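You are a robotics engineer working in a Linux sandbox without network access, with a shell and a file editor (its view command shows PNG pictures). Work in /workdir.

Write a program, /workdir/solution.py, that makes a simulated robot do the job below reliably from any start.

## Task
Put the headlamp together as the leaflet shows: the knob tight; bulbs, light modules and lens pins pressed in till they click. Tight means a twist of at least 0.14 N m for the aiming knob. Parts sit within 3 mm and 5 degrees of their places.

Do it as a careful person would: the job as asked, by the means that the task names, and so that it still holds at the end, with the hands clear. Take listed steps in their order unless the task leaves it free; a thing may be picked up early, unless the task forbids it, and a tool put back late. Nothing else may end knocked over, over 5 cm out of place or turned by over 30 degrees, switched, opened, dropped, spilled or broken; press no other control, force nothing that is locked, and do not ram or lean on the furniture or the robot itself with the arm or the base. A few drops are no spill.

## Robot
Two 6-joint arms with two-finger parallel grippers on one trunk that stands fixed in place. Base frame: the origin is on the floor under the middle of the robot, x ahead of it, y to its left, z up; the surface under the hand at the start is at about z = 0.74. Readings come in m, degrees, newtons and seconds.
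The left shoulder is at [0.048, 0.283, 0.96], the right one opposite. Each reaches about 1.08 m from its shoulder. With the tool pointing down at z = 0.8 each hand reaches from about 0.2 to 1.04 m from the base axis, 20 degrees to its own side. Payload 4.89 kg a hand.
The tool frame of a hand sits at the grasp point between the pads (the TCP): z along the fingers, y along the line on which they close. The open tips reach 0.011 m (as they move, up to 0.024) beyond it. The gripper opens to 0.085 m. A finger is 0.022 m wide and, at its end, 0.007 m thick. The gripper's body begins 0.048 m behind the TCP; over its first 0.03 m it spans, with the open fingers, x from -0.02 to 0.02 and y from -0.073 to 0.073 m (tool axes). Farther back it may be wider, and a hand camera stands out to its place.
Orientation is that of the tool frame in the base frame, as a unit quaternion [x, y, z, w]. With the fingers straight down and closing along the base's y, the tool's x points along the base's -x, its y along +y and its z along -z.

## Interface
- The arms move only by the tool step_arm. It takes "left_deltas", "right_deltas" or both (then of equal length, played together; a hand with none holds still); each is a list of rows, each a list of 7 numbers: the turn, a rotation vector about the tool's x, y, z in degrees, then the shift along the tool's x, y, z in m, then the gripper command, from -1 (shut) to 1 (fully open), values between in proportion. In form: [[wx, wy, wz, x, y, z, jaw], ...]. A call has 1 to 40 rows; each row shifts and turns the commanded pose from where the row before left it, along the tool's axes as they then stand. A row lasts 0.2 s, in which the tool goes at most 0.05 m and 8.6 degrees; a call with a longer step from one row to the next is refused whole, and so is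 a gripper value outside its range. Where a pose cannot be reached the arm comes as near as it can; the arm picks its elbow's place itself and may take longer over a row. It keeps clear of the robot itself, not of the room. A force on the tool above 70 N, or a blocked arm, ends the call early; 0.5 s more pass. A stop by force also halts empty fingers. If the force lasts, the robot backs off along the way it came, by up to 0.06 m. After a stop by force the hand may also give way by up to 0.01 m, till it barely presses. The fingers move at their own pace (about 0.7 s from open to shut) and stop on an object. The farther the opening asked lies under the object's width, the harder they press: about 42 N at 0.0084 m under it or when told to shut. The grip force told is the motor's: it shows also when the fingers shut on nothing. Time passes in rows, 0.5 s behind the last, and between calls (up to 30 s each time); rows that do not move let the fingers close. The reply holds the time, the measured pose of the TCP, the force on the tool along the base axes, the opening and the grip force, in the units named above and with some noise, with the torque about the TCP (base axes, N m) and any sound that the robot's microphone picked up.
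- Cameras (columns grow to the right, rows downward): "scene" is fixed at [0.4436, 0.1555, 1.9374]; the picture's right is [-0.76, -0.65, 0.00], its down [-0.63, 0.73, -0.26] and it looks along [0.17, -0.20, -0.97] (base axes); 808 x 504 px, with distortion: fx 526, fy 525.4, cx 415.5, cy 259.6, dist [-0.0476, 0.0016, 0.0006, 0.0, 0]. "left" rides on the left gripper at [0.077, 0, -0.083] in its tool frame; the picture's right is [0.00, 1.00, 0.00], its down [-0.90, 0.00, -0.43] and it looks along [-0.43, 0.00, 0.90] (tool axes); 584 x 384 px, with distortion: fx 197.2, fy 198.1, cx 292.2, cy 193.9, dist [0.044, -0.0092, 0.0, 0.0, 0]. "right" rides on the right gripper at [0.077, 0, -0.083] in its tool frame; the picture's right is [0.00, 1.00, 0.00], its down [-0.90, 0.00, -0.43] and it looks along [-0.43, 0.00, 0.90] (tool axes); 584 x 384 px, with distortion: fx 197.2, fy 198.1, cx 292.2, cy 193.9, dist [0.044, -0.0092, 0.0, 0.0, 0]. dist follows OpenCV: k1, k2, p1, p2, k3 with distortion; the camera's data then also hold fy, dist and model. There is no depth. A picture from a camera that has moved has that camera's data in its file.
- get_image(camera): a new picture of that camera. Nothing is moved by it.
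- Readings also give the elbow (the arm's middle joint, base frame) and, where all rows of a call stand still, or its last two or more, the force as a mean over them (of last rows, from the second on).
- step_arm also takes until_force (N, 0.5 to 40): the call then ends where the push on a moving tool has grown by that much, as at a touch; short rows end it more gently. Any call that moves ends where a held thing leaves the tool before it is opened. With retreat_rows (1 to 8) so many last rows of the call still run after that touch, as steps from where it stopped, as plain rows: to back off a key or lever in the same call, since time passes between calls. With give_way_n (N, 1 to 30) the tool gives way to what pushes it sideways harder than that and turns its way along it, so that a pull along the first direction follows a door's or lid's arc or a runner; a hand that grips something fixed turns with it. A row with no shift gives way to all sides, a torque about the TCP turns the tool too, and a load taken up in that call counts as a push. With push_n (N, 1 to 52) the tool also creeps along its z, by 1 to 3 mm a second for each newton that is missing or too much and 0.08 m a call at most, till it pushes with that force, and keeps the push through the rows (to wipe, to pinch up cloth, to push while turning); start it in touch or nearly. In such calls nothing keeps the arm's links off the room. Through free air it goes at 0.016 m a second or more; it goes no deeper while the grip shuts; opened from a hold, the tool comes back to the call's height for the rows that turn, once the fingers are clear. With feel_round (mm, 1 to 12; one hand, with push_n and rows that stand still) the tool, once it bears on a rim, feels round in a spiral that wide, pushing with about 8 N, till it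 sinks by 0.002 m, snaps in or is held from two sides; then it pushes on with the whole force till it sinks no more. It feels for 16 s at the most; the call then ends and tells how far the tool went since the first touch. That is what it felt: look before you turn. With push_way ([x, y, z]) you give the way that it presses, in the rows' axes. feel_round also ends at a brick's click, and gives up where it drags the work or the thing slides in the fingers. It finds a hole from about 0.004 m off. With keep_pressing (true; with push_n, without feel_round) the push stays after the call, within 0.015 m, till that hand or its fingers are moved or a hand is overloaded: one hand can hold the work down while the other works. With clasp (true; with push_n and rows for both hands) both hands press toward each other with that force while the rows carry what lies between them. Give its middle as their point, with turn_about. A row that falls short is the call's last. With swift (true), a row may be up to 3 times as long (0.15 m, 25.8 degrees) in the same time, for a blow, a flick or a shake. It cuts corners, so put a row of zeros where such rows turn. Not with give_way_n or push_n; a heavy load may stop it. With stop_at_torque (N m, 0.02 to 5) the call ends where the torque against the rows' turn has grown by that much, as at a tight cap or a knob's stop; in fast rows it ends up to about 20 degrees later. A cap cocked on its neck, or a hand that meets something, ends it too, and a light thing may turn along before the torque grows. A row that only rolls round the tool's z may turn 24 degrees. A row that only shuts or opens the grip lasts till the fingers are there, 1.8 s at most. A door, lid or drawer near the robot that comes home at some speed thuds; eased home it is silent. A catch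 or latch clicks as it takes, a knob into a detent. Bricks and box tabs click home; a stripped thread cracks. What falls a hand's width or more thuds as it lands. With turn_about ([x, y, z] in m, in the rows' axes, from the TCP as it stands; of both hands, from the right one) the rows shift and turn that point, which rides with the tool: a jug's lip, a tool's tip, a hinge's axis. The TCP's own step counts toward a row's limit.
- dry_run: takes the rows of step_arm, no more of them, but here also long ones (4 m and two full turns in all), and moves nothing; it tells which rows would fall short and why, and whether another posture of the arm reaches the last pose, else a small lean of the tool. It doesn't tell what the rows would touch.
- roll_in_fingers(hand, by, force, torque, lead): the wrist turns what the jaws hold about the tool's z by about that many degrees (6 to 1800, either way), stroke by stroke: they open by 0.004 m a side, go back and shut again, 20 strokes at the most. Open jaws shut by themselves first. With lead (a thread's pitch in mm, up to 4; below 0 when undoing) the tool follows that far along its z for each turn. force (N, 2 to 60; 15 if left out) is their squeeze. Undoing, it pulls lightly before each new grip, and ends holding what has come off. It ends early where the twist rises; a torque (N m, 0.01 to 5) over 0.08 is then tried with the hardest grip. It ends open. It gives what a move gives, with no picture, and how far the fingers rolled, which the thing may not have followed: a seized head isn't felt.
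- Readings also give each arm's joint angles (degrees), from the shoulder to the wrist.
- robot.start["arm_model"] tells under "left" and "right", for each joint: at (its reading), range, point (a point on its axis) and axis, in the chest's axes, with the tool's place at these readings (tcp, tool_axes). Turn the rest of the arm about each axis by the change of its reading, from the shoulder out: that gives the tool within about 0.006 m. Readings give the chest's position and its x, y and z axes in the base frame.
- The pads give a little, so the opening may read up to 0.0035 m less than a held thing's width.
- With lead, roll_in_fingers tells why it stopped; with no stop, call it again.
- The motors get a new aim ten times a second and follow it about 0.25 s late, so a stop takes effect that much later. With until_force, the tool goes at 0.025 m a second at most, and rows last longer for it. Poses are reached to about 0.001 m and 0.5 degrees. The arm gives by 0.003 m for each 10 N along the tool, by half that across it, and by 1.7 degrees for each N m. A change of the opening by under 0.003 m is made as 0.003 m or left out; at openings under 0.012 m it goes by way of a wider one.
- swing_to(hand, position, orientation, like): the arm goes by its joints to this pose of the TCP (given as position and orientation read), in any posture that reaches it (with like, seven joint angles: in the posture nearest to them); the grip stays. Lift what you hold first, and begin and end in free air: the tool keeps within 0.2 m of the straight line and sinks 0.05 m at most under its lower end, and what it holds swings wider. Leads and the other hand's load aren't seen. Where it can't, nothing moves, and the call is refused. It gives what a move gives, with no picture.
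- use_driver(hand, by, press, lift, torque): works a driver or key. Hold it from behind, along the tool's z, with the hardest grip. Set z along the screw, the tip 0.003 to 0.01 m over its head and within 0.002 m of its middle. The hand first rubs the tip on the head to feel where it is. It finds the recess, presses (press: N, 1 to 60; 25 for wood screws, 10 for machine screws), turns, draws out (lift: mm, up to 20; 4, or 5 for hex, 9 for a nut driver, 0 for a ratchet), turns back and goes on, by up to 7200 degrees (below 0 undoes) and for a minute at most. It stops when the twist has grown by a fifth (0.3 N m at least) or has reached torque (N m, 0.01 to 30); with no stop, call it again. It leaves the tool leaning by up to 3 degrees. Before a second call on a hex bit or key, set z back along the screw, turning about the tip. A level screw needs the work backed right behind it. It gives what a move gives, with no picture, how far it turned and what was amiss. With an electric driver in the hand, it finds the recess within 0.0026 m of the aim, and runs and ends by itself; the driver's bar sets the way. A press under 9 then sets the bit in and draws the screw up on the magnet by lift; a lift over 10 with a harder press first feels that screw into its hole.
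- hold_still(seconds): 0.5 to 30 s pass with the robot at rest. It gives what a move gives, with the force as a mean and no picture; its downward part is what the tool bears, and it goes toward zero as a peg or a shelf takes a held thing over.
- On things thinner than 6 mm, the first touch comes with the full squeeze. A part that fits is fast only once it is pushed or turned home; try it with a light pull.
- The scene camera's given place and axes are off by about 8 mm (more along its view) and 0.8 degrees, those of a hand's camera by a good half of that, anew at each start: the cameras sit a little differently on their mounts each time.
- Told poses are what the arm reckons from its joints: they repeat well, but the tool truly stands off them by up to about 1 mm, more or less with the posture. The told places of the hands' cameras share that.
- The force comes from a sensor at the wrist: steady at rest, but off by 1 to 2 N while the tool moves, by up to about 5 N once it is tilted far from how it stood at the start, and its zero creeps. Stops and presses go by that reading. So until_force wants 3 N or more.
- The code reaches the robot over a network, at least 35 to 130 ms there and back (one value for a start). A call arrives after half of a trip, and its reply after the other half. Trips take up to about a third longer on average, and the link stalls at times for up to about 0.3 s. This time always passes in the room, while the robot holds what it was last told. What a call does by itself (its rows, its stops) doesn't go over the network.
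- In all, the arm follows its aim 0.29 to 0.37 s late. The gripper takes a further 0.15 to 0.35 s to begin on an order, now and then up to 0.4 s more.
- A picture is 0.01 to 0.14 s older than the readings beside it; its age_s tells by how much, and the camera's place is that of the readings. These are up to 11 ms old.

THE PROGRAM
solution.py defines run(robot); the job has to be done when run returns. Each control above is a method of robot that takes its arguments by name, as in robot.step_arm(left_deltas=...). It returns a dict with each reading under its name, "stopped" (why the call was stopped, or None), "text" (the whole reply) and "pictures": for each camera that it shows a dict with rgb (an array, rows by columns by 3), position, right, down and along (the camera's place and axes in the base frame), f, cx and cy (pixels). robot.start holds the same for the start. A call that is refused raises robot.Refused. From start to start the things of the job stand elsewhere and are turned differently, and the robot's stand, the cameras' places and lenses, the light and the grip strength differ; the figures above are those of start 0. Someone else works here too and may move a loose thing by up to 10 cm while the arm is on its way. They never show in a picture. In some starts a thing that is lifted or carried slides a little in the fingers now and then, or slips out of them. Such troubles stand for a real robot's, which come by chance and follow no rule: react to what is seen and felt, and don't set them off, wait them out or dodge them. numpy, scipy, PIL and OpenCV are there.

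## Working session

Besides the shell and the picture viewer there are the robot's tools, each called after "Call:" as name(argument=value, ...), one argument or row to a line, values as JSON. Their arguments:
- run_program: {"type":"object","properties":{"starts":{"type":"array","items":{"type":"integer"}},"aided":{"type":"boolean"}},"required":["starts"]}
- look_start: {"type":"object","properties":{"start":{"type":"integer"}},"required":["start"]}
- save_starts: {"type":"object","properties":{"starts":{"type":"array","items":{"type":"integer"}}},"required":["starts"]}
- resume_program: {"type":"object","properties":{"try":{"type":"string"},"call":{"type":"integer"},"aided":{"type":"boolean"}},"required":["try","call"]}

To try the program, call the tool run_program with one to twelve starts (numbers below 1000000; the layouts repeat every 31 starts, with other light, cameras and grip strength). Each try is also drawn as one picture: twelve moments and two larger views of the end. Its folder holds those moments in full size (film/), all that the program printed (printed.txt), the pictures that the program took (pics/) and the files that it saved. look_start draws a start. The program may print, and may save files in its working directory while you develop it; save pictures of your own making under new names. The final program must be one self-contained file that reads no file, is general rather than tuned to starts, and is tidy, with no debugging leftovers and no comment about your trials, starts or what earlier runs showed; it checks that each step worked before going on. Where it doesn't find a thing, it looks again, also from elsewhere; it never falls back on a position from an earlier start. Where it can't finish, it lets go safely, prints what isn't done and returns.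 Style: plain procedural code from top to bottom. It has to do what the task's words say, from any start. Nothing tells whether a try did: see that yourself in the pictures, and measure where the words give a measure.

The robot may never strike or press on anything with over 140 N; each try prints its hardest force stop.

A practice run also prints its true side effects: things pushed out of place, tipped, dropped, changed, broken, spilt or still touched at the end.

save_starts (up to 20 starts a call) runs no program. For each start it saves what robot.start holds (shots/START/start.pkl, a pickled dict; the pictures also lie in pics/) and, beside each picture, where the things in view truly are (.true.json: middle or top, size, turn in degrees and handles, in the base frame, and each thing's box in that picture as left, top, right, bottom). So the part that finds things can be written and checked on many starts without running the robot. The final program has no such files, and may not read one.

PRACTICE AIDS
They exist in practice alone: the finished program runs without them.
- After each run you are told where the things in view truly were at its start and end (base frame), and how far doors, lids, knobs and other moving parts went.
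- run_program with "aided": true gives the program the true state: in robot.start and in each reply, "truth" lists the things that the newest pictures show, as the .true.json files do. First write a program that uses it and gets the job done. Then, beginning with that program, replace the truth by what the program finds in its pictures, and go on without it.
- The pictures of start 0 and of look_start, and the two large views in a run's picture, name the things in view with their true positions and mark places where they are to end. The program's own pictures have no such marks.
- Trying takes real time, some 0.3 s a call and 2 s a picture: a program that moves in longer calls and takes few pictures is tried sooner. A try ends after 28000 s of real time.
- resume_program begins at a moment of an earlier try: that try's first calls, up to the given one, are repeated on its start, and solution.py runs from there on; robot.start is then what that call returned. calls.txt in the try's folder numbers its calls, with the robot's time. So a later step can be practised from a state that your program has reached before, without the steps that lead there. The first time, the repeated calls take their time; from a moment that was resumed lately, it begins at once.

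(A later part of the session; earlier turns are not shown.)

```bash
cd /workdir && cat src/60_skills.py src/90_main.py
```

```text
# ---------------------------------------------------------------- taking and putting

# How far above its seat a part stands at most once it has found its hole, before it is pressed or screwed home.
ENTERED = {"white bulb": 7, "amber bulb": 7, "light module": 8, "lens pin": 11, "knob": 1.8, "bowl": 4, "clear lens": 4.5,
           "mask": 2.6, "amber cover": 2.6, "projector lens": 2.6}


def new_thing(kind):
    return {"kind": kind, "pose": None, "last": np.full(3, 1e4), "score": 0, "views": [], "fresh": False,
            "hand": None, "done": False, "failures": 0, "failed": [], "drags": 0, "moves": 0, "misses": 0, "dropped": None}


def approach(thing, hand, T, width):
    """Goes to over a tool pose at the thing and looks whether it is still there. Gives the pose, set right by that look."""
    kind = thing["kind"]
    travel(hand, shifted(T, 42 * UP), width)
    thing["fresh"] = False
    view = take_view(hand)
    map_room([thing])
    if in_view(thing, [view]) > 0.4:
        fitted = fit_part(kind, thing["pose"], [view] + thing["views"], [0.3, 0.3, 3, 2, 2, 0.3], (3, 2, 1.5))
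        if agreement(kind, fitted, [view], colours=0.1)[0] < 0.22:
            raise Trouble(f"the {kind} is not where it was")
        T = fitted @ inverse(thing["pose"]) @ T
        thing["pose"] = fitted
    settle(hand, shifted(T, 42 * UP))
    return T


def drag(thing, hand, T, shift):
    """Draws the thing over the table under the shut finger tips."""
    thing["drags"] += 1
    touched, high = descend(hand, approach(thing, hand, T, 0), 4)
    if touched and high < 3:
        play(hand, along(np.array([tool(hand), shifted(tool(hand), shift)]), 4), push_n=5, push_way=straight_down(hand))
        thing.update(pose=None, last=thing["last"] + 0.7 * shift, failed=[])
    rise(hand, 30)


def pick(thing, hand, T, grasp, width, to_fit):
    kind, planned = thing["kind"], grasp
    map_room([thing])
    spare = max(margin for margin in MARGINS[:6] if margin == 0 or headroom(T, hand_points(width + 7)[0], margin) > 0.5)
    T = approach(thing, hand, T, min(width + 7 + spare, FULLY_OPEN))
    thing["failed"].append(T)
    touched, high = descend(hand, T, 0)
    if high > 2.2:
        raise Trouble(f"the fingers met something {high:.0f} mm over the {kind}")
    if touched:
        T = shifted(T, (high + 0.8) * UP)
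        grasp = grasp @ inverse(shifted(T, -(high + 0.8) * UP)) @ T
        move(hand, T)
    settle(hand, T)
    set_jaw(hand, 0)
    shut = opening(hand)
    if not 3 < shut < width + 2.5:
        set_jaw(hand, min(max(width, shut) + 7, FULLY_OPEN))
        raise Trouble(f"the fingers shut to {shut:.0f} mm, not on the {kind}")
    thing.update(hand=hand, grasp=grasp, width=shut, views=[], origin=T @ inverse(grasp), misses=2 * (shut < width - 3.5))
    thing.update(moves=thing["moves"] + 1, to_fit=to_fit, planned=(planned, width if shut > width - 3.5 else shut))
    if move(hand, shifted(tool(hand), 12 * UP), 4, until_force=25):
        let_go(thing)
        raise Trouble(f"the {kind} does not come up")
    thing["failed"] = []


def check_grasp(thing):
    """Looks how a large thing sits in the fingers, where it may have slid or turned."""
    hand, kind = thing["hand"], thing["kind"]
    views = [take_view(hand)]
    pads = tool(hand) @ pose((tip(thing["width"]) - 5) * UP)
    expected = tool(hand) @ inverse(thing["grasp"])
    T = fit_part(kind, expected, views, [0.5, 2, 0.5, 0.7, 0.15, 0.5], (2, 1.5), pads)
    shifts = grid(np.arange(-8, 9, 1.0), [0], np.arange(-8, 9, 1.0)) @ pads[:3, :3].T
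    guesses = []
    for angle in (0, -4, 4, -8, 8, -14, 14, -21, 21):
        P = pads @ pose(R=turn("y", angle)) @ inverse(pads) @ expected
        scores = agreement(kind, P, views, shifts, 0) - np.linalg.norm(shifts, axis=1) / 200 - abs(angle) / 600
        guesses.append((scores.max(), shifted(P, shifts[scores.argmax()])))
    slid = fit_part(kind, max(guesses, key=lambda guess: guess[0])[1], views, [1, 4, 0.5, 1.5, 0.15, 1], (2, 1.5), pads)
    if agreement(kind, slid, views, colours=0)[0] > max(agreement(kind, T, views, colours=0)[0] + 0.12, 0.35):
        T = slid
    thing["grasp"] = inverse(T) @ tool(hand)


def best_place(thing, targets, near=None):
    """The best of the targets for the grasp as it is, and the tool's pose there; if given, the one nearest to a pose."""
    hand, kind, grasp = thing["hand"], thing["kind"], thing["grasp"]
    planned, width = thing["planned"]
    about_as_planned = np.linalg.norm((grasp - planned)[:3, 3]) < 4 and angle_of(grasp[:3, :3] @ planned[:3, :3].T) < 6
    map_room()
    options = []
    for aim in targets:
        if not aim["final"] or thing["to_fit"]:
            alike = look_alikes(kind, aim["pose"])
            tools = alike @ grasp
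            lifts = (0, 1.2, 2.4) if aim["final"] or aim["pose"][2, 2] > 0.99 and kind in CLICKING else (0, 1.2, 2.4, 5, 10)
            costs = [pose_costs(hand, shifted(tools, by * UP), width) + by for by in lifts]
            cost = np.min(costs + [pose_costs(hand, alike @ planned, width) + 4] * int(about_as_planned), 0) + aim["onward"]
            cost += angle_of(tools[:, :3, :3] @ tool(hand)[:3, :3].T) / 400
            if near is not None:
                cost += 0.8 * (np.linalg.norm(tools - near, axis=(1, 2)) > 10) + angle_of(tools[:, :3, :3] @ near[:3, :3].T) / 100
            options.append((cost.min(), aim, tools[cost.argmin()]))
    cost, aim, T = min(options, key=lambda option: option[0], default=(np.inf, None, None))
    if cost == np.inf:
        raise Trouble(f"the {kind} cannot be put anywhere as it is held")
    return aim, T


def let_go(thing):
    hand = thing["hand"]
    T = tool(hand) @ inverse(thing["grasp"])
    thing.update(hand=None, pose=T, last=T[:3, 3], fresh=False)
    set_jaw(hand, min(opening(hand) + 7, FULLY_OPEN))


def stir(hand, level):
    """Slides a pin that stands in the lens's ear round and round on the housing's, till the TCP has sunk to the level."""
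    for push, first, last in ((8, 2, 6), (11, 3, 8)):
        if tool(hand)[2, 3] > level:
            spiral = np.linspace(first, last, 36)[:, None] * turn("z", np.arange(36) * 40)[:, :, 0]
            play(hand, shifted(tool(hand), np.r_[spiral, np.zeros((4, 3))]), push_n=push, push_way=straight_down(hand))


def press_home(hand, lowest):
    """Presses harder and harder, yielding sideways in between, till the part clicks or the TCP has sunk to the lowest level."""
    for force in (16, 28, 40, 52):
        if not S["clicked"] and tool(hand)[2, 3] > lowest:
            aside = S[hand]["bench"][:3, :3].T @ S["reply"][hand + "_contact_force"] * [1, 1, 0]
            give = np.clip(aside / 7, -2, 2) * (np.linalg.norm(aside) > 4)
            play(hand, np.array([shifted(tool(hand), give)] * 8), push_n=force, push_way=straight_down(hand))


def press_on_top(thing, goal):
    """Presses a part that stands in its hole home with the shut finger tips."""
    map_room([thing])
    tools, cost = tips_on(goal[:3, 3] + S["hulls"][thing["kind"]][:, 2].max() * UP)
    costs = np.array([pose_costs(hand, tools, 0) + cost + S[hand]["parked"] for hand in S["hands"]])
    if costs.min() < np.inf:
        hand, T = S["hands"][costs.min(1).argmin()], tools[costs.min(0).argmin()]
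        travel(hand, shifted(T, 28 * UP), 0)
        descend(hand, T, 2)
        press_home(hand, T[2, 3] - 3)
        rise(hand, 30)


def screw_tight(hand):
    """Turns the knob down its stud, with the opened fingers just over the housing's rim. Tells whether it came tight."""
    T = pose([*STUD, 67.3 + tip(38)], turn("z", np.degrees(np.arctan2(-tool(hand)[1, 0], -tool(hand)[0, 0]))) @ TOOL_DOWN)
    for _ in range(10):
        settle(hand, T)
        reply = act("roll_in_fingers", hand=hand, by=360, force=15, torque=0.2, lead=0.3)
        S[hand]["jaw"] = opening(hand)
        if "torque asked" in (reply["stopped"] or ""):
            return True
    return False


def bring_over(thing, targets):
    """Carries the held thing to over the best of the targets. Gives that target and the tool's pose there."""
    hand = thing["hand"]
    aim, T = best_place(thing, targets)
    for _ in range(3):
        travel(hand, shifted(T, max(lift_needed(T, thing["width"], load_points(hand), 0), 20) * UP))
        if thing["kind"] in CLICKING + ("knob",):
            break
        check_grasp(thing)
        before, (aim, T) = T, best_place(thing, targets, T)
        if np.linalg.norm(T[:3, 3] - before[:3, 3]) < 20 and angle_of(T[:3, :3] @ before[:3, :3].T) < 25:
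            break
    settle(hand, shifted(T, (tool(hand)[2, 3] - T[2, 3]) * UP))
    return aim, T


def insert(thing, T, final):
    """Lowers the held thing into its seat, feeling for it where it meets a rim. Tells whether it went in."""
    hand, kind = thing["hand"], thing["kind"]
    entered, through_lens = ENTERED[kind] if final else 6, final and kind == "lens pin"
    touched, high = descend(hand, T, 4)
    if (18 if through_lens else entered) < high < 26:
        felt = play(hand, np.array([tool(hand)] * 2), push_n=6, push_way=straight_down(hand), feel_round=3 + thing["misses"])
        # What it felt counts for more than the level, since the thing may have slid in the fingers.
        entered += 3.5 * ("sank" in (felt or "") and not through_lens)
    if through_lens and tool(hand)[2, 3] < T[2, 3] + 18:
        stir(hand, T[2, 3] + entered)
        entered = 18
    inside = touched and tool(hand)[2, 3] < T[2, 3] + entered
    if inside and final and kind in CLICKING:
        press_home(hand, T[2, 3] - 3)
        inside = tool(hand)[2, 3] < T[2, 3] + ENTERED[kind] - 1
    return inside or S["clicked"]


def put(thing, targets):
    """Puts the held thing at the best of the targets. Tells whether it is at its goal now."""
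    hand, kind = thing["hand"], thing["kind"]
    aim, T = bring_over(thing, targets)
    goal, S["clicked"] = aim["pose"], False
    seat = aim["final"] or (kind in CLICKING and goal[2, 2] > 0.99)
    if not (insert(thing, T, aim["final"]) if seat else descend(hand, T, 14)[1] < 18):
        high = tool(hand)[2, 3] - T[2, 3]
        aim["onward"] += 1.5
        rise(hand, max(25 - high, 5))
        raise Miss(f"the {kind} stopped {high:.1f} mm over its place")
    let_go(thing)
    thing.update(pose=goal, last=goal[:3, 3], fresh=seat and not aim["final"])
    tight = aim["final"] and (kind != "knob" or screw_tight(hand))
    rise(hand, 45)
    return tight and seated(thing, shifted(goal, -7 * UP * (kind == "knob")))


def seated(thing, goal):
    """Whether a thing that was let go in its seat is home; one that should have clicked is first pressed from above."""
    if thing["kind"] in CLICKING and not S["clicked"]:
        press_on_top(thing, goal)
    return (thing["kind"] in CLICKING and S["clicked"]) or inspect(thing, goal)


def set_down(thing):
    """Puts a thing whose place in the fingers is in doubt into a holder or on open ground."""
    kind = thing["kind"]
    map_room()
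    level = lying_poses(kind) + (upright_poses(kind) if kind not in CLICKING or thing["misses"] == 2 and thing["to_fit"] else [])
    as_held = (tool(thing["hand"]) @ inverse(thing["grasp"]))[:3, :3]
    others = free_spots(kind, turned("y", -50) * (kind in CLICKING) + [as_held] * (kind not in PLATES), range(0, 360, 45))
    put(thing, [target(T, 0) for T in level] + [target(T, 4 + 4 * T[2, 2] ** 2) for T in others + [thing["origin"]] * (kind in PLATES)])


def inspect(thing, goal):
    """Looks whether the thing sits at its goal."""
    kind = thing["kind"]
    distance = 230 if kind in PLATES else 165
    views = look(S["hands"], goal[:3, 3], distance)
    views += look([view["hand"] for view in views], goal[:3, 3], distance, earlier=views)
    map_room([thing])
    T = refine(kind, goal, views)[1]
    there, fitted = (agreement(kind, P, views, colours=0.2)[0] for P in (goal, T))
    off, lean = np.linalg.norm(T[:3, 3] - goal[:3, 3]), np.degrees(np.arccos(min(T[2, 2], 1)))
    good = there > max(0.2, fitted - 0.06) or (fitted > 0.2 and off < 2.5 and lean < 4.5)
    thing.update(pose=goal if good else T, last=(goal if good else T)[:3, 3])
    return good


def uncover(kind):
    """Plans to move a plate away, under which a part that is not to be found may lie."""
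    for plate in S["things"]:
        if plate["kind"] in PLATES and plate["pose"] is not None and not plate["done"] and not plate["moves"]:
            look_closely(plate)
            for thing in S["things"]:
                if thing["kind"] == kind and thing["pose"] is None:
                    thing["last"] = plate["last"]
            if plate["pose"] is not None:
                return next_move(plate, None)
    raise Stuck(f"no {kind} is to be found")


def cramped_pin(lens, goal):
    """A pin that is better moved now, since it would be hard to take with the lens at its goal; or None."""
    now, lens["pose"] = lens["pose"], goal
    pins = [thing for thing in S["things"] if thing["kind"] == "lens pin" and thing["pose"] is not None
            and abs(thing["last"][:2] / [130, 190]).max() < 1 and thing["moves"] + thing["failures"] == 0]
    pin = next((pin for pin in pins if plan(pin, None)[0][0] > 13), None)
    lens["pose"] = now
    return pin


def choose_move(thing, kind, goal):
    """The next move toward the goal: of the thing, of what hides it, or of what it would hem in."""
    if thing is None:
        return uncover(kind)
    pin = cramped_pin(thing, goal) if kind == "clear lens" else None
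    if pin:
        look_closely(pin)
        with contextlib.suppress(Trouble):
            if pin["pose"] is not None:
                return next_move(pin, None)
    return next_move(thing, goal)


def do_step(kind, goal):
    """Brings a part of that kind to its goal, whatever regrasps and second tries that takes."""
    targets = []
    for _ in range(30):
        thing = held("left") or held("right")
        try:
            if thing is None:
                thing, S["clicked"] = find(kind), False
                off = thing["last"] - goal[:3, 3] if thing and kind != "knob" else np.full(3, np.inf)
                if np.hypot(*off[:2]) < 2.5 and off[2] < ENTERED[kind] and seated(thing, goal):
                    break
                thing, best, targets = choose_move(thing, kind, goal)
                if targets is None:
                    drag(thing, *best)
                    continue
                pick(thing, *best[1:])
            if thing["misses"] > 1 or abs(opening(thing["hand"]) - thing["width"]) > 2.5:
                set_down(thing)
            elif put(thing, targets):
                break
        except Trouble as trouble:
            print(f"{kind}: {trouble}")
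            if thing:
                thing.update(failures=thing["failures"] + 1, fresh=False, misses=thing["misses"] + (1 if isinstance(trouble, Miss) else 2))
                if thing["failures"] > 12:
                    raise Stuck(f"the {thing['kind']} has failed too often")
                if not thing["hand"] and thing["score"] < CLEAR and len(thing["failed"]) > 1:
                    forget(thing)
    else:
        raise Stuck(f"the {kind} does not get to its place")
    thing.update(pose=goal, last=goal[:3, 3], done=True)


def finish():
    """Sets down whatever is still held and takes both hands away."""
    for hand in SIDE:
        try:
            with contextlib.suppress(Trouble):
                if held(hand):
                    set_down(held(hand))
            if held(hand):
                descend(hand, shifted(tool(hand), -200 * UP), 0)
                let_go(held(hand))
            if not S[hand]["parked"]:
                park(hand)
        except Trouble as trouble:
            print(f"could not clear the {hand} hand: {trouble}")


def run(robot):
    S.update(robot=robot, reply=robot.start, things=[new_thing(kind) for kind, _ in STEPS], mistakes=[], clicked=False, hands=list(SIDE))
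    for hand in SIDE:
        S[hand] = {"mount": pose(), "zoom": 1, "errors": np.zeros(11), "jaw": FULLY_OPEN, "parked": False, "parking": False}
    model_parts()
    model_grasps()
    steps = list(STEPS)
    try:
        get_to_know_bench()
        while steps:
            do_step(steps[0][0], pose(steps[0][1]))
            steps.pop(0)
    except (Trouble, Stuck) as trouble:
        print(trouble)
    finish()
    print("not done: " + ", ".join(kind for kind, _ in steps) if steps else "the headlamp is put together")
```

```bash
cd /workdir && cat src/50_plan.py
```

```text
# ---------------------------------------------------------------- planning

REGRASP = 2.5  # what putting a part down and taking it again costs, beside the costs of tight or awkward poses


def grasp_family(kind, width, centre, axes, price=0):
    """Grasps that shut along the axes' y about that point of the part: from all sides, at many depths and offsets."""
    lean, offset, deep = grid(np.r_[-165:181:15, -20, -8, 8, 20], np.arange(-10, 11, 2.5), (1.5, 2.7, 4, 5.5, 7, 9, 12)).T
    R = axes @ turn("y", lean) @ TOOL_DOWN
    G = pose(centre - (R @ np.c_[offset, 0 * offset, tip(width) - deep][..., None])[..., 0], R)
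    points = S["skins"][kind][::3] - centre
    points = points[abs(points @ axes[:, 1]) > width / 2 - 1][:2500]
    across = points @ axes[:, 1]
    x, _, z = np.moveaxis(carry(inverse(G).astype(np.float32), (points + centre).astype(np.float32)), -1, 0)
    inset = np.minimum(11 - abs(x), tip(width) - z)
    wider = abs(across) > width / 2 + 0.5
    touching = ~wider & (abs(points @ axes[:, 2]) < 14)
    hold = np.minimum(*(np.clip(inset[:, touching & (across * side > 0)] / 4, 0, 1).mean(1) for side in (1, -1)))
    hold *= (inset[:, wider] < -0.7).all(1)
    keep = hold > 0.13 * hold.max()
    fitting = (price == 0) & ((abs(lean) <= 30) if kind != "knob" else (lean == 0) & (offset == 0))
    cost = price + 4 * (1 - np.sqrt(hold / hold.max())) + (offset / 10) ** 2 * 0.3
    return {"width": width, "poses": G[keep], "cost": cost[keep], "lean": lean[keep], "fitting": fitting[keep]}


def corner_family(kind, angle):
    """Grasps over two opposite corners of a flat part, for drawing it out of a narrow place."""
    axes = turn("x", angle)
    across = S["skins"][kind] @ axes[:, 1]
    ends = [S["skins"][kind][abs(across - end) < 0.3].mean(0) for end in (across.min(), across.max())]
    return grasp_family(kind, np.ptp(across), np.mean(ends, 0), axes, 3.5)


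def plate_family(kind, width, places, spins):
    """Grasps from above with the finger tips about level with the plate's underside."""
    rows = [(x, y, spin, below) for x, y in places for spin in spins for below in (-1.6, -0.8, 0.8, 2.5)]
    x, y, spin, below = np.array(rows).T
    G = pose(np.c_[x, y, PARTS[kind][0][3] - below + tip(width)], turn("z", spin) @ TOOL_DOWN)
    return {"width": width, "poses": G, "cost": 0.3 * (2.5 - below) + abs(y) / 60 * (kind == "mask"), "lean": 0 * x, "fitting": x == x}


def model_grasps():
    flat, edgewise, lengthwise = np.eye(3), turn("z", 90), turn("x", 90)
    bulbs = [(13.4, 8, flat), (18, -5, flat, 0.8), (12, -14, flat, 1.5), (39.7, 0, lengthwise, 3)]
    across = {"white bulb": bulbs, "amber bulb": bulbs,
              "light module": [(26, 14, flat), (14, 14, edgewise), (26, -2, flat, 0.5), (12, -19, flat, 2), (48, 0, lengthwise, 1.5)],
              "lens pin": [(16, 10.5, flat), (6, -5, flat, 2), (31, 0, lengthwise, 2)],
              "knob": [(26, 3, flat), (20, 0, lengthwise, 1)], "bowl": [(58, 13.5, flat)],
              "amber cover": [(58, 3, flat)], "projector lens": [(58, -3.5, flat)]}
    S["grasps"] = {kind: [grasp_family(kind, width, z * UP, *rest) for width, z, *rest in rows] for kind, rows in across.items()}
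    S["grasps"]["light module"] += [corner_family("light module", angle) for angle in (-65, -45, -30, 30, 45, 65)]
    S["grasps"]["mask"] = [plate_family("mask", 46.5, [(-35.5, 0)], (90, -90))]
    S["grasps"]["clear lens"] = [plate_family("clear lens", 24, [(x * 80 / 76, y) for x, y in EARS], (0, 180))]


def look_alikes(kind, T):
    """The poses in which the part fills the same room."""
    if kind in ROUND:
        return T @ pose(R=turn("z", np.degrees(np.arctan2(T[2, 1], T[2, 0] + 1e-6)) + np.arange(0, 360, 10)))
    return T @ pose(R=turn("z", [0] if kind == "mask" else [0, 180]))


def workable(y, z):
    """Whether a tool whose y and z axes rise by so much points far enough down and shuts about level."""
    return (z < -0.42) & (abs(y) < 0.36)


def pose_costs(hand, T, width):
    """How tight or awkward it is to have the hand at each pose and to work the fingers there; infinite where it cannot be."""
    cost = np.full(len(T), np.inf)
    i = np.flatnonzero(workable(T[:, 2, 1], T[:, 2, 2]))
    tight = width - 3 * (width > 50)
    (shut, _), (wide, body) = hand_points(tight), hand_points(width + 7)
    i = i[headroom(T[i], shut[np.isclose(shut[:, 2], tip(tight))], 0) > 0.6]
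    i = i[headroom(T[i], wide, 0) > 0.9]
    i = i[headroom(T[i], body, 5) > 3]
    if not len(i):
        return cost
    i = i[(arm_room(hand, T[i]) > 0) & (arm_room(hand, shifted(T[i], 55 * UP)) > 0)]
    joints = joints_for(hand, T[i])[0]
    strain = np.clip(1 - np.minimum(joints - JOINT_LIMITS[0], JOINT_LIMITS[1] - joints) / 20, 0, 1).sum(1)
    strain += np.clip(3 - joints[:, 2] / 10, 0, None)
    crossing = np.maximum(-SIDE[hand] * (S["bench"] @ T[i])[:, 1, 3], 0) / 500
    base = strain + crossing + (1 + T[i, 2, 2]) + 5 * T[i, 2, 1] ** 2
    for margin, price in zip(MARGINS, (5, 2, 0.9, 0.4, 0.1, 0)):
        gap = headroom(T[i], wide, margin)
        i, base, gap = i[gap > 0.9], base[gap > 0.9], gap[gap > 0.9]
        cost[i] = np.minimum(cost[i], base + price + 0.6 * np.clip(2.2 - gap, 0, None))
    return cost


def holding_costs(hand, kind, T, grasps, width):
    """For each grasp, the least cost of holding the part with it at that pose, and the tool's pose then."""
    alike = look_alikes(kind, T)
    a, g = np.nonzero(workable(alike[:, 2] @ grasps[:, :, 1].T, alike[:, 2] @ grasps[:, :, 2].T))
    cost = np.full((len(alike), len(grasps)), np.inf)
    if len(a):
        cost[a, g] = pose_costs(hand, alike[a] @ grasps[g], width)
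    return cost.min(0), alike[cost.argmin(0)] @ grasps


def best_pick(kind, T, targets, failed=()):
    """The cheapest way to take the part from that pose to one of the targets: cost, hand, tool pose, grasp, width, and
    whether that target is the goal."""
    best = (np.inf,)
    for family in S["grasps"][kind]:
        for hand in S["hands"]:
            i = np.flatnonzero(family["fitting"] | any(not target["final"] for target in targets))
            i = i[family["cost"][i] < best[0] - min((target["onward"] for target in targets), default=0)]
            cost, tools = holding_costs(hand, kind, T, family["poses"][i], family["width"])
            cost += family["cost"][i] + 0.15 * S[hand]["parked"]
            for tried in failed:
                cost += 2.5 * (angle_of(tools[:, :3, :3] @ tried[:3, :3].T) < 12)
            for target in targets:
                so_far = cost + target["onward"]
                if target["final"]:
                    so_far += np.where(family["fitting"][i], abs(family["lean"][i]) / 5, np.inf)
                usable = np.flatnonzero(so_far < best[0])
                total = so_far[usable] + holding_costs(hand, kind, target["pose"], family["poses"][i[usable]], family["width"])[0]
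                if total.min(initial=np.inf) < best[0]:
                    k = usable[total.argmin()]
                    best = (total.min(), hand, tools[k], family["poses"][i[k]], family["width"], target["final"])
    return best


def choose_spots(x, y, z, worth, apart):
    """The worthiest place that both arms reach well, and one more for each arm; all well apart."""
    points, worth = np.stack([x, y, z], -1)[worth > -np.inf].astype(float), worth[worth > -np.inf]
    above = pose(points + 50 * UP, TOOL_DOWN)
    reached = [(arm_room(hand, above) > 0) & (joints_for(hand, above)[0][:, 2] > 45) for hand in S["hands"]]
    worth = worth + 0.4 * sum(reached) - np.hypot(*points[:, :2].T) / 600
    spots = []
    for usable in [np.all(reached, 0)] + reached:
        for spot in spots:
            usable = usable & (np.linalg.norm(points - spot, axis=1) > apart)
        if usable.any():
            spots.append(points[usable][worth[usable].argmax()])
    return spots


def free_spots(kind, rests, yaws):
    """Poses for putting a small part down on open, level ground."""
    x, y = np.mgrid[:MAP_SIZE[0]:5, :MAP_SIZE[1]:5] + MAP_CORNER[:, None, None]
    heights = S["heights"][MARGINS.index(3), ::5, ::5]
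    board = (heights == LEFT_BOARD[0][4]) & (x < -75)
    table = (heights == 0) & (x > TABLE[0] + 10) & (x < 150) & (abs(y) < TABLE[3] - 10)
    room = np.maximum(*(cv2.erode(ground.astype(np.uint8), np.ones((19, 19), np.uint8)) for ground in (board, table)))
    worth = np.where(room, 2 * cv2.blur((board | table).astype(np.float32), (37, 37)), -np.inf)
    return [resting(kind, pose(p, turn("z", yaw) @ R)) for p in choose_spots(x, y, heights, worth, 130) for R in rests for yaw in yaws]


def plate_spots(kind):
    """Poses in which a plate lies level and well borne, clear of the small things and of the holders that are still needed."""
    x, y = np.mgrid[:MAP_SIZE[0]:5, :MAP_SIZE[1]:5] + MAP_CORNER[:, None, None]
    heights = np.ascontiguousarray(S["heights"][0, ::5, ::5])
    near = S["heights"][MARGINS.index(5), ::5, ::5]
    barred = (S["taken"][::5, ::5] > (kind == "mask")) | (near > 55) | (abs(y) > TABLE[3]) | (x < TABLE[0] - 25) | (x > 190)
    barred |= (abs(x + 180) < 70) & (abs(y + 300) < 125)
    if any(thing["kind"] in BULBS and not thing["done"] for thing in S["things"]):
        barred |= (abs(x + 60) < 40) & (abs(y - 290) < 100)
    clearance = cv2.distanceTransform((S["taken"][::5, ::5] < 2).astype(np.uint8), cv2.DIST_L2, 3) * 5
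    poses = []
    for yaw in (0, 90):
        a, b = np.roll((12, 24) if kind == "mask" else (18, 26), yaw // 90)
        under = np.ones((2 * a + 1, 2 * b + 1), np.uint8)
        top = cv2.dilate(np.ascontiguousarray(near), under)
        fine = cv2.dilate(barred.astype(np.uint8), under) == 0
        for i, j in grid([-1, 1], [-1, 1]):
            quarter = (np.arange(-a, a + 1)[:, None] * i > 3) & (np.arange(-b, b + 1) * j > 3)
            fine &= cv2.dilate(heights, quarter.astype(np.uint8)) > top - 1.5
        worth = np.where(fine, np.minimum(cv2.erode(clearance, under), 60) / 20 - (top > 30), -np.inf)
        spots = choose_spots(x, y, top + 2.5 - PARTS[kind][0][3], worth, 90)
        poses += [pose(p, turn("z", yaw + half)) for p in spots for half in (0, 180)]
    return poses


def target(T, onward, final=False):
    return {"pose": T, "onward": onward, "final": final}


def upright_poses(kind):
    if kind not in CLICKING:
        return plate_spots(kind) if kind in PLATES else free_spots(kind, RESTS[kind][:1], [0])
    return [pose(p) for p in HOLDERS[kind] if height_at(np.array(p), 14) == read_map(S["fixed heights"][0], np.array(p))]


def lying_poses(kind):
    sides = {"bowl": RESTS["bowl"][1:2], "knob": RESTS["knob"][1:2]}.get(kind, RESTS[kind][:kind in CLICKING])
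    return free_spots(kind, sides, range(0, 360, 45))


def plan(thing, goal, leave_out=()):
    """How to take the thing and where it may go next: to its goal, upright, on its side, or as it lies but in the open.

    Without a goal it is only put out of the way.
    """
    kind, T = thing["kind"], thing["pose"]
    map_room([thing, *leave_out])
    stages = [upright_poses, lying_poses, lambda kind: free_spots(kind, [T[:3, :3]] * (kind not in PLATES), range(0, 360, 90))]
    if goal is None:
        targets = [target(P, 2 * stage) for stage, poses in enumerate(stages[kind in CLICKING:]) for P in poses(kind)
                   if np.linalg.norm(P[:3, 3] - T[:3, 3]) > 60]
        return best_pick(kind, T, targets, thing["failed"]), targets
    targets = [target(shifted(goal, 7 * UP * (kind == "knob")), 0, final=True)]
    best, ahead = best_pick(kind, T, targets, thing["failed"]), list(targets)
    for poses, enough in zip(stages, (4.5, 7.5, 14)):
        if best[0] > enough:
            further = [target(P, best_pick(kind, P, ahead)[0] + REGRASP) for P in poses(kind) if np.linalg.norm(P - T) > 15]
            further = sorted((t for t in further if t["onward"] < np.inf), key=lambda t: t["onward"])
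            targets, ahead = targets + further, ahead + further[:1 if len(ahead) == 1 else 4]
            best = best_pick(kind, T, targets, thing["failed"])
    return best, targets


def lying_on(thing):
    """A loose thing that lies over this one, or None."""
    points = carry(thing["pose"], S["hulls"][thing["kind"]] * 0.85)
    for other in S["things"]:
        if other is not thing and other["pose"] is not None and not other["done"] and other["last"][2] > thing["last"][2] + 3:
            above = carry(inverse(other["pose"]), points[:, None] + np.arange(2, 40, 3)[:, None] * UP)
            if (depth(PARTS[other["kind"]], above) < 0).any():
                return other
    return None


def tips_on(point):
    """Tool poses that set the shut finger tips on a point from above, and their costs."""
    yaw, lean, x, y = grid(np.arange(0, 360, 15), (0, -20, 20, -40, 40), (-6, 0, 6), (-4, 0, 4)).T
    R = turn("z", yaw) @ TOOL_DOWN @ turn("y", lean)
    contact = np.c_[np.where(lean, -11 * np.sign(lean), x), y, 0 * x + tip(0)]
    return pose(point - (R @ contact[..., None])[..., 0], R), abs(x) / 8 + abs(y) / 4 + abs(lean) / 12


def taking_costs(thing, shifts):
    """About what it costs to get the fingers round the thing after each shift."""
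    costs = np.full(len(shifts), np.inf)
    for family in S["grasps"][thing["kind"]]:
        tools = look_alikes(thing["kind"], thing["pose"])[:, None] @ family["poses"][::5]
        a, g = np.nonzero(workable(tools[..., 2, 1] * 3, tools[..., 2, 2]))
        moved = shifted(tools[a, g], shifts[:, None]).reshape(-1, 4, 4)
        for hand in S["hands"]:
            cost = pose_costs(hand, moved, family["width"]).reshape(len(shifts), -1) + family["cost"][::5][g]
            costs = np.minimum(costs, cost.min(1, initial=np.inf))
    return costs


def plan_drag(thing, leave_out=()):
    """How to draw a small thing under the shut finger tips to where it is easier to take: hand, tool pose, shift; or None."""
    map_room([thing, *leave_out])
    points = carry(thing["pose"], S["skins"][thing["kind"]])
    hull = carry(thing["pose"], S["hulls"][thing["kind"]] * 0.9)
    level = points[:, 2] - 100 * (height_at(points, 3) > points[:, 2])
    tools, costs = tips_on(points[level > level.max() - 0.7].mean(0))
    rooms = np.array([arm_room(hand, tools) - 30 * S[hand]["parked"] for hand in S["hands"]])
    costs = np.where(rooms.max(0) > 0, costs, np.inf)
    blocked = (S["heights"][0] > points[:, 2].min() + 4) | (S["heights"][0] < 0)
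    clearance = cv2.distanceTransform(1 - blocked.astype(np.uint8), cv2.DIST_L2, 3)
    options = []
    for way in turn("z", np.arange(0, 360, 22.5))[:, :, 0]:
        open_way = costs.copy()
        for length in range(0, 121, 5):
            moved = hull + length * way
            i = np.flatnonzero(np.isfinite(open_way))
            open_way[i[headroom(shifted(tools[i], length * way), np.concatenate(hand_points(0)), 1) < 1]] = np.inf
            if ((ground_at(moved) > np.maximum(moved[:, 2], ground_at(hull)) + 1).any() or height_at(moved.mean(0) + 15 * way) < 0
                    or open_way.min() == np.inf):
                break
            if length in (10, 15, 20, 30, 40, 55, 70, 90, 120):
                options.append((open_way.min() + length / 40 - min(read_map(clearance, moved).min(), 24) / 8, open_way.argmin(), length * way))
    taking = taking_costs(thing, np.array([np.zeros(3)] + [option[2] for option in options]))
    totals = [(cost + option[0], *option[1:]) for cost, option in zip(taking[1:], options) if cost < taking[0] - 1.5]
    if not totals:
        return None
    _, i, shift = min(totals, key=lambda total: total[0])
    return S["hands"][rooms[:, i].argmax()], tools[i], shift


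def next_move(thing, goal, levels=3):
    """The thing to move next, with its pick and targets: this one, or one that is in its way. No targets: it is to be dragged."""
    blockers, best = [lying_on(thing)], (np.inf,)
    if blockers[0] is None:
        best, targets = plan(thing, goal)
        if best[0] < 14:
            return thing, best, targets
        draggable = thing["kind"] not in PLATES and thing["drags"] < 4
        drag = draggable and plan_drag(thing)
        if drag:
            return thing, drag, None
        others = [other for other in S["things"] if other is not thing and other["pose"] is not None and not other["done"]]
        gaps = [depth(PARTS[other["kind"]], carry(inverse(other["pose"]), thing["last"])) for other in others]
        near = [others[i] for i in np.argsort(gaps)[:3] if gaps[i] < 70]
        blockers = [other for other in near if plan(thing, goal, [other])[0][0] < min(best[0] - 3, 18)]
        if best[0] == np.inf:
            blockers += [other for other in near if draggable and plan_drag(thing, [other])] + near
    for blocker in blockers[:4 * (levels > 0)]:
        if not blocker["fresh"]:
            look_closely(blocker)
        if blocker["pose"] is None:
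            return next_move(thing, goal, levels - 1)
        if blocker["moves"] < 4:
            with contextlib.suppress(Trouble):
                return next_move(blocker, None, levels - 1)
    if best[0] == np.inf:
        raise Trouble(f"the {thing['kind']} cannot be taken where it lies")
    return thing, best, targets
```

```bash
cd /workdir && cat src/43_find.py src/45_look.py
```

```text
CLEAR, LIKELY = 0.43, 0.29  # agreements with which a part counts as seen


def agreement(kind, T, views, shifts=np.zeros((1, 3)), colours=0.6):
    """How well edges and, with that weight, colours agree with the part at that pose, for each shift: from about 0 to 1."""
    edges, count, shares = np.zeros(len(shifts)), 0, {colour: [] for colour in S["spots"][kind]}
    for view in views:
        eye = carry(inverse(T), eye_of(view)[:3, 3])
        points, ways = outline(PARTS[kind], eye, 8 if kind in PLATES else 3)
        world = carry(T, points)
        seen = in_sight(view, world + shifts[len(shifts) // 2])
        u, v = unit(project(view, carry(T, points + ways)) - project(view, world))[seen].T
        edges += (sample(view["edges"], project(view, world[seen] + shifts[:, None])) * np.c_[v * v - u * u, -2 * u * v]).sum((1, 2))
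        count += max(seen.sum(), 0.4 * len(seen))
        for colour, (spots, normals) in S["spots"][kind].items():
            world = carry(T, spots[(normals @ T[2, :3] > 0.4) & (normals @ unit(eye) > 0.4)])
            world = world[in_sight(view, world + shifts[len(shifts) // 2])]
            shares[colour].append(likeness(sample(view["tint"], project(view, world + shifts[:, None])), colour))
    shares = [np.concatenate(share, 1).mean(1) for share in shares.values() if sum(s.shape[1] for s in share) > 3]
    return edges / max(count, 1) * np.prod(np.add(shares or [0], 0.03), 0) ** (colours / max(len(shares), 1))


def sharpness(view, points):
    """How much a view tells about the places; most from near and from above."""
    ray = eye_of(view)[:3, 3] - points
    distance = np.linalg.norm(ray, axis=-1)
    return (250 / distance) ** 4 * (ray[..., 2] / distance) ** 2


def best_views(views, point, radius):
    around = point + radius * grid([-1, 0, 1], [-1, 0, 1], [0]) + 6 * UP
    worth = [(sharpness(view, point) * in_sight(view, around).mean() ** 4, i) for i, view in enumerate(views)]
    return [views[i] for value, i in sorted(worth, reverse=True)[:3] if value > 0.02 * max(worth)[0]]


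def top_view(views, cells, height):
    """Tint and edge strength at that height over the known things, blended from the views; and which cells were seen."""
    points = cells + (ground_at(cells, 2) + height)[:, None] * UP
    sums, weights = np.zeros((len(cells), 4)), np.full(len(cells), 1e-9)
    for view in views:
        i = np.flatnonzero(sharpness(view, points) > 0.01)
        weight = sharpness(view, points[i]) * in_sight(view, points[i], 2)
        layers = np.dstack([view["tint"], np.linalg.norm(view["edges"], axis=2)])
        sums[i] += weight[:, None] * sample(layers, project(view, points[i]))
        weights[i] += weight
    return sums / weights[:, None], weights > 0.01


def clues(kind, views, window, on_top):
    """Places in the window where a part of this kind may lie, the likeliest first, each with the headings to try.

    A colourless part is sought on level ground, or with on_top as something pale on whatever stands there.
    """
    xs, ys = np.arange(window[0], window[1], 2), np.arange(window[2], window[3], 2)
    cells = grid(xs, ys, [0])
    layers, seen = top_view(views, cells, 8)
    colour = {"mask": "dark", "clear lens": "dark", "projector lens": "blue", "light module": "green",
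              "lens pin": "red", "amber cover": "amber", "amber bulb": "amber"}.get(kind)
    ground, taken = height_at(cells), read_map(S["taken"], cells)
    if colour:
        cue = likeness(layers[:, :3], colour) * (ground < (20 if kind in PLATES else 110)) * (taken < 2)
    elif on_top:
        cue = np.maximum(likeness(layers[:, :3], "glass"), likeness(layers[:, :3], "white")) * (ground > 0) * (ground < 75) * (taken == 0)
    else:
        level = -cv2.dilate(-ground.reshape(len(xs), -1), disc(2)).ravel() > height_at(cells, 5) - 3
        cue = np.maximum(layers[:, 3] * likeness(layers[:, :3], "metal"), likeness(layers[:, :3], "glass") * (ground > 0))
        cue *= level * (ground < 40) * (taken == 0)
    cue = (cue * seen * (cells[:, 0] > TABLE[0] + 3) * (abs(cells[:, 1]) < TABLE[3] - 12)).reshape(len(xs), -1).astype(np.float32)
    radius = 26 if kind in PLATES + COVERS + ("bowl",) else 12
    if kind in PLATES:
        yaws, offsets, scores = np.arange(0, 180, 4), np.arange(-150, 151, 2), []
        dark = [body for body in PARTS[kind] if body[-1] == "dark"]
        for yaw in yaws:
            d = depth(dark, grid(offsets, offsets, [dark[0][3] + 2.5]) @ turn("z", yaw)).reshape(len(offsets), -1)
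            kernel = (d < 0) / (d < 0).sum() - 0.5 * (abs(d - 10) < 4) / (abs(d - 10) < 4).sum()
            scores.append(cv2.filter2D(cue, -1, kernel.astype(np.float32), borderType=cv2.BORDER_CONSTANT))
        scores = np.array(scores)
    else:
        scores = cv2.GaussianBlur(cue, (0, 0), radius / 4, borderType=cv2.BORDER_CONSTANT)[None]
    found = []
    while scores.max() > 0.1 and len(found) < (4 if kind in PLATES else 12):
        k, i, j = np.unravel_index(scores.argmax(), scores.shape)
        found.append((np.array([xs[i], ys[j], 0.0]), yaws[k] + np.array([0, 180]) if kind in PLATES else np.arange(0, 360, 20)))
        scores[:, np.hypot(xs[:, None] - xs[i], ys - ys[j]) < (1.0 if kind == "bowl" else 1.3) * radius] = 0
    return found


def ground_at(points, margin=0):
    """The height of what a thing would lie on at these points: under the housing's ears, not on them."""
    return np.where(under_ear(points * [1, 1, 0]), 8 * (abs(points[..., 0]) < 70), np.maximum(height_at(points, margin), 0))


def resting(kind, T):
    """The poses lowered or raised till the part lies on what is under it."""
    hull = S["hulls"][kind] @ np.swapaxes(T[..., :3, :3], -1, -2)
    return shifted(T, ((ground_at(T[..., None, :3, 3] + hull * 0.8) - hull[..., 2]).max(-1) - T[..., 2, 3])[..., None] * UP)


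def settled(kind, T):
    """The pose of rest that is nearest to a fitted one, in a holder or on a flat top; None where there is none near."""
    for place in HOLDERS.get(kind, ()):
        if np.linalg.norm(T[:3, 3] - place) < 5 and T[2, 2] > 0.98:
            return pose(place, turn("z", np.degrees(np.arctan2(T[1, 0], T[0, 0]))))
    ups = [R[2] for R in RESTS[kind][:1 if kind in PLATES else None]]
    if kind in ROUND:
        ups = [np.r_[unit(T[2, :2]) * np.hypot(*up[:2]), up[2]] for up in ups]
    if kind == "light module":
        ups += [up * [-1, -1, 1] for up in ups]
    up = max(ups, key=lambda up: T[2, :3] @ up)
    flat = resting(kind, pose(T[:3, 3], twist(np.degrees(np.cross(T[:3, :3] @ up, UP))) @ T[:3, :3]))
    return flat if T[2, :3] @ up > 0.98 and abs(flat[2, 3] - T[2, 3]) < 3.5 else None


def refine(kind, T, views):
    """The part's pose fitted from a rough one, at rest where that agrees about as well; with its agreement."""
    spread, spans = ([6, 6, 6, 8, 8, 8], (8, 6, 4, 3, 2)) if kind in PLATES else ([8, 8, 12, 4, 4, 3], (3, 2, 1.5))
    T = fit_part(kind, T, views, spread, spans)
    score, flat = agreement(kind, T, views)[0], settled(kind, T)
    if flat is not None:
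        flat = fit_part(kind, flat, views, [0.2, 0.2, 5, 2, 2, 0.1], (2, 1.5))
        at_rest, level = agreement(kind, flat, views)[0] + 0.035, np.ptp(ground_at(carry(flat, S["hulls"][kind]))) < 1
        score, T = max(score, at_rest), flat if at_rest + 0.08 * level > score else T
    if kind in CLICKING and abs(T[2, 2]) < 0.5:
        # A long straight edge agrees just as well farther along.
        score -= max(agreement(kind, T, views, np.outer([-45, 0, 45], T[:3, 2] * [1, 1, 0]))[::2].min(), 0)
    return score * (abs(T[1, 3]) < TABLE[3] - 22 and T[0, 3] < TABLE[1] - 60), T


def match(kind, place, yaws, views):
    """The pose near the place that agrees best with the views, with its agreement. On uneven ground the part may lean anyhow."""
    radius = 100 if kind in PLATES else 25 if kind in COVERS + ("bowl",) else 12
    views = best_views(views, place + (ground_at(place, 5) + 8) * UP, radius)
    if not views:
        return 0, None
    guesses = [(agreement(kind, pose(p), views)[0], pose(p)) for p in HOLDERS.get(kind, ()) if np.hypot(*(p - place)[:2]) < 20]
    offsets = np.arange(-15, 16, 2.5) if kind == "bowl" else np.arange(-10, 11, 2.5)
    places = place + grid(offsets, offsets, [0])
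    uneven = kind not in PLATES and np.ptp(ground_at(places, 8) - ground_at(places)) > 2
    leaning = [R @ roll for R in turned("y", -22, -45, -68, -112, -135, -158) for roll in turned("z", 0, 90)[:1 + (kind not in ROUND)]]
    best = (0, None)
    for rests, sinks, price in ((RESTS[kind], [0], 0), (leaning * int(uneven), [0, -5], 0.07)):
        for R in rests * int(best[0] < 0.55):
            for yaw in yaws[:1] if abs(R[2, 2]) > 0.999 and kind in ROUND else yaws:
                T = shifted(resting(kind, pose(places, turn("z", yaw) @ R)), np.outer(sinks, UP)[:, None]).reshape(-1, 4, 4)
                scores = agreement(kind, T[0], views, T[:, :3, 3] - T[0, :3, 3])
                guesses.append((scores.max(), T[scores.argmax()]))
        guesses.sort(key=lambda guess: -guess[0])
        fits = [refine(kind, T, views) for score, T in guesses[:4] if score > 0.12]
        best, guesses = max([best] + [(score - price, T) for score, T in fits], key=lambda fit: fit[0]), []
    return best


def find_leaflet(views):
    """The pose of the leaflet, which leans back behind the housing, with its agreement."""
    shifts = grid(np.arange(-60, 61, 4), np.arange(-260, 261, 8), [0])
    guesses = []
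    for yaw in np.arange(-18, 19, 2):
        T = pose([270, -40, 136], turn("z", yaw) @ turn("y", -60.5))
        scores = agreement("leaflet", T, views, shifts)
        guesses.append((scores.max(), shifted(T, shifts[scores.argmax()])))
    T = fit_part("leaflet", max(guesses, key=lambda guess: guess[0])[1], views, [0.5, 1, 3, 6, 6, 2], (6, 4, 3, 2))
    return agreement("leaflet", T, views)[0], T


def overlaps(kind, T):
    """Whether a part at that pose would run into a part that is known."""
    core = carry(T, S["hulls"][kind] * 0.8)
    return any((depth(PARTS[thing["kind"]], carry(inverse(thing["pose"]), core)) < -1).mean() > 0.04
               for thing in S["things"] if thing["pose"] is not None and not thing["hand"])


def search(views, window):
    """Looks in the views for the parts whose place is not known: first for clear matches, then for likely ones."""
    for least in (CLEAR, LIKELY):
        for kind in PARTS:
            missing = [thing for thing in S["things"] if thing["kind"] == kind and thing["pose"] is None and not thing["hand"]]
            if kind == "leaflet" or not missing:
                continue
            map_room()
            fits = []
            places = clues(kind, views, window, on_top=False)
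            if least == LIKELY and kind in ("bowl", "white bulb", "knob"):
                places += clues(kind, views, window, on_top=True)
            for place, yaws in places:
                sure = [T[:2, 3] for score, T in fits if score > CLEAR + 0.08]
                if len(sure) < len(missing) and all(np.linalg.norm(p - place[:2]) > 22 for p in sure):
                    fits.append(match(kind, place, yaws, views))
            for score, T in sorted(fits, key=lambda fit: -fit[0]):
                doubted = score > least and any(k == kind and np.linalg.norm(p - T[:3, 3]) < 12 for k, p in S["mistakes"])
                if missing and score > least + 0.2 * doubted and not overlaps(kind, T):
                    nearest = min(range(len(missing)), key=lambda i: np.linalg.norm(missing[i]["last"] - T[:3, 3]))
                    missing.pop(nearest).update(pose=T, last=T[:3, 3], score=score, views=[], fresh=False)


# ---------------------------------------------------------------- looking

def take_view(hand):
    view = make_view(S["robot"].get_image(camera=hand)["pictures"][hand], hand)
    add_features(view)
    return view


def viewpoint(hand, target, distance, yaws, earlier):
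    """The tool pose from which to see the target: near one of the yaws, unhidden, and away from the earlier views."""
    options = grid(np.arange(-180, 180, 15), (0, -20, 20, -35), (0, -25, 25), (0, 40, 90))
    R = turn("z", options[:, 0]) @ TOOL_DOWN @ turn("y", options[:, 1]) @ turn("x", options[:, 2])
    aim = carry(CAMERA_MOUNT, unit(np.array([0, -0.33, 1])) * (distance + options[:, 3:]))
    T = pose(target - (R @ aim[..., None])[..., 0], R)
    sight = unit((T @ CAMERA_MOUNT)[:, :3, 3] - target)
    cost = abs((options[:, :1] - yaws + 180) % 360 - 180).min(1) / 70 + abs(options[:, 1:]) @ [1 / 25, 1 / 15, 1 / 40]
    for view in earlier:
        apart = np.degrees(np.arccos(np.clip(sight @ unit(eye_of(view)[:3, 3] - target), -1, 1)))
        cost += 6 * np.clip(1 - apart / 40, 0, 1)
    rays = (target + grid([-10, 10], [-10, 10], [0]))[:, None] + sight[:, None, None] * np.arange(10, 90, 8)[:, None]
    cost += 8 * (rays[..., 2] < read_map(S["fixed heights"][0], rays)).any(2).mean(1)
    cost += SIDE[hand] * -carry(S["bench"], target)[1] / 300 + 0.7 * S[hand]["parked"]
    cost[(arm_room(hand, T) < 10) | (lift_needed(T, FULLY_OPEN, np.zeros((0, 3)), 16) > 0)] = np.inf
    return cost.min(), hand, T[cost.argmin()]


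def look(hands, target, distance, yaws=None, earlier=()):
    """Takes a view of the target with the handier of the hands. Gives a list of that view, empty where none can be had."""
    map_room()
    options = []
    for hand in hands:
        x = tool(hand)[:3, 0]
        options.append(viewpoint(hand, np.array(target, float), distance, yaws or [np.degrees(np.arctan2(-x[1], -x[0]))], earlier))
    cost, hand, T = min(options, key=lambda option: option[0])
    if cost == np.inf:
        return []
    travel(hand, T, FULLY_OPEN)
    return [take_view(hand)]


def survey(shift, distance):
    """Views of the whole table, taken from right to left."""
    targets = ([((-170, y + shift, 0), [0]) for y in range(-400, 401, 200)]
               + [((70, y + shift, 0), [90, -90]) for y in range(-425, 426, 170)])
    return [view for target, yaws in sorted(targets, key=lambda t: t[0][1]) for view in look(S["hands"], target, distance, yaws)]


def in_view(thing, views):
    """The share of the thing's upper side that the best of the views should show."""
    points = carry(thing["pose"], S["hulls"][thing["kind"]])
    points = points[points[:, 2] >= np.median(points[:, 2]) - 0.5]
    return max((in_sight(view, points).mean() for view in views if sharpness(view, thing["last"]) > 0.4), default=0)


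def forget(thing):
    """Takes it as a mistake that the thing was seen where it was."""
    S["mistakes"].append((thing["kind"], thing["last"]))
    thing.update(pose=None, failed=[])


def review(views, wanted):
    """Brings what is known of the loose things around the wanted one up to date."""
    centre = wanted["last"]
    if wanted["pose"] is None and wanted["dropped"] is not None:
        map_room()
        falls = -np.arange(0, 50, 2)[:, None] * UP
        T = shifted(wanted["dropped"], falls[agreement(wanted["kind"], wanted["dropped"], views, falls).argmax()])
        score, T = refine(wanted["kind"], T, views)
        wanted.update(pose=T if score > CLEAR else None, dropped=None)
    for thing in S["things"]:
        if thing["pose"] is None or thing["done"] or thing["hand"] or np.linalg.norm(thing["last"] - centre) > 210:
            continue
        kind, T = thing["kind"], thing["pose"]
        map_room([thing])
        if thing is wanted:
            yaws = np.degrees(np.arctan2(T[1, 0], T[0, 0])) + (np.array([0, 180]) if kind in PLATES else np.arange(0, 360, 20))
            score, fitted = max(refine(kind, T, views), match(kind, T[:3, 3] * [1, 1, 0], yaws, views), key=lambda fit: fit[0])
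            if score > LIKELY:
                thing.update(pose=fitted, last=fitted[:3, 3], score=score, views=views, fresh=True)
            else:
                forget(thing)
        elif in_view(thing, views) > 0.7 and refine(kind, T, best_views(views, thing["last"], 12) or views)[0] < 0.15:
            thing["pose"] = None
    if any(thing["pose"] is None and np.linalg.norm(thing["last"] - centre) < 210 for thing in S["things"] if not thing["hand"]):
        far = 280 if wanted["kind"] in PLATES else 170
        search(views, (max(centre[0] - far, -290), centre[0] + far, centre[1] - far, centre[1] + far))


def look_closely(thing):
    """Looks at the thing, or at where it was, from two sides."""
    distance = 230 if thing["kind"] in PLATES or thing["pose"] is None else 165
    target = thing["last"] if thing["pose"] is not None else thing["last"] * [1, 1, 0] + (ground_at(thing["last"]) + 10) * UP
    views = look(S["hands"], target, distance)
    views += look([view["hand"] for view in views] or S["hands"], target, distance, earlier=views)
    review(views, thing)


def find(kind):
    """A loose part of this kind, freshly seen, or None. Where none is known it looks where one was last, then everywhere."""
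    parts = [thing for thing in S["things"] if thing["kind"] == kind and not thing["done"]]
    rounds = [(0, 250), (70, 200), (-70, 220)]
    looked = []
    for _ in range(16):
        known = [thing for thing in parts if thing["pose"] is not None]
        lost = [thing for thing in parts if abs(thing["last"]).max() < 700 and not any(thing is other for other in looked)]
        if known:
            thing = min(known, key=lambda t: (t["failures"] // 2, -t["moves"], t["pose"][2, 2] < 0.9, -t["score"]))
            if not thing["fresh"]:
                look_closely(thing)
            if thing["pose"] is not None and thing["fresh"]:
                return thing
        elif lost:
            looked.append(lost[0])
            look_closely(lost[0])
        elif rounds:
            S["mistakes"] *= len(rounds) > 1
            search(survey(*rounds.pop(0)), WHOLE_TABLE)
        else:
            break
    return None


def get_to_know_bench():
    """Finds the bench, calibrates both hand cameras on it, and finds the leaflet and the parts."""
    first = [make_view(picture, name if name in SIDE else None) for name, picture in S["robot"].start["pictures"].items()]
    find_bench(first)
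    map_fixtures(leaflet_known=False)
    views = survey(0, 250)
    if find_bench(views) < 0.25:
        raise Stuck("the housing and the boards are not to be found")
    for hand in sorted(SIDE, key=lambda hand: S[hand]["parked"]):
        for yaw in (90, -90):
            views += look([hand], (0, 0, 40), 170, [yaw])
    misfit = {hand: calibrate(hand, first + views, tries) for hand, tries in (("right", 8), ("left", 8), ("right", 2))}
    S["hands"] = [hand for hand in SIDE if sum(view["hand"] == hand for view in views) > 2 and misfit[hand] < 0.58]
    if not S["hands"]:
        raise Stuck("the pictures of the fixtures do not fit together")
    views = [view for view in views if view["hand"] in S["hands"]]
    map_fixtures(leaflet_known=True)
    map_room()
    for view in views:
        add_features(view)
    score, T = find_leaflet(views)
    if score > 0.15:
        S["things"].append(new_thing("leaflet") | {"pose": T, "done": True})
    else:
        map_fixtures(leaflet_known=False)
    search(views, WHOLE_TABLE)
```

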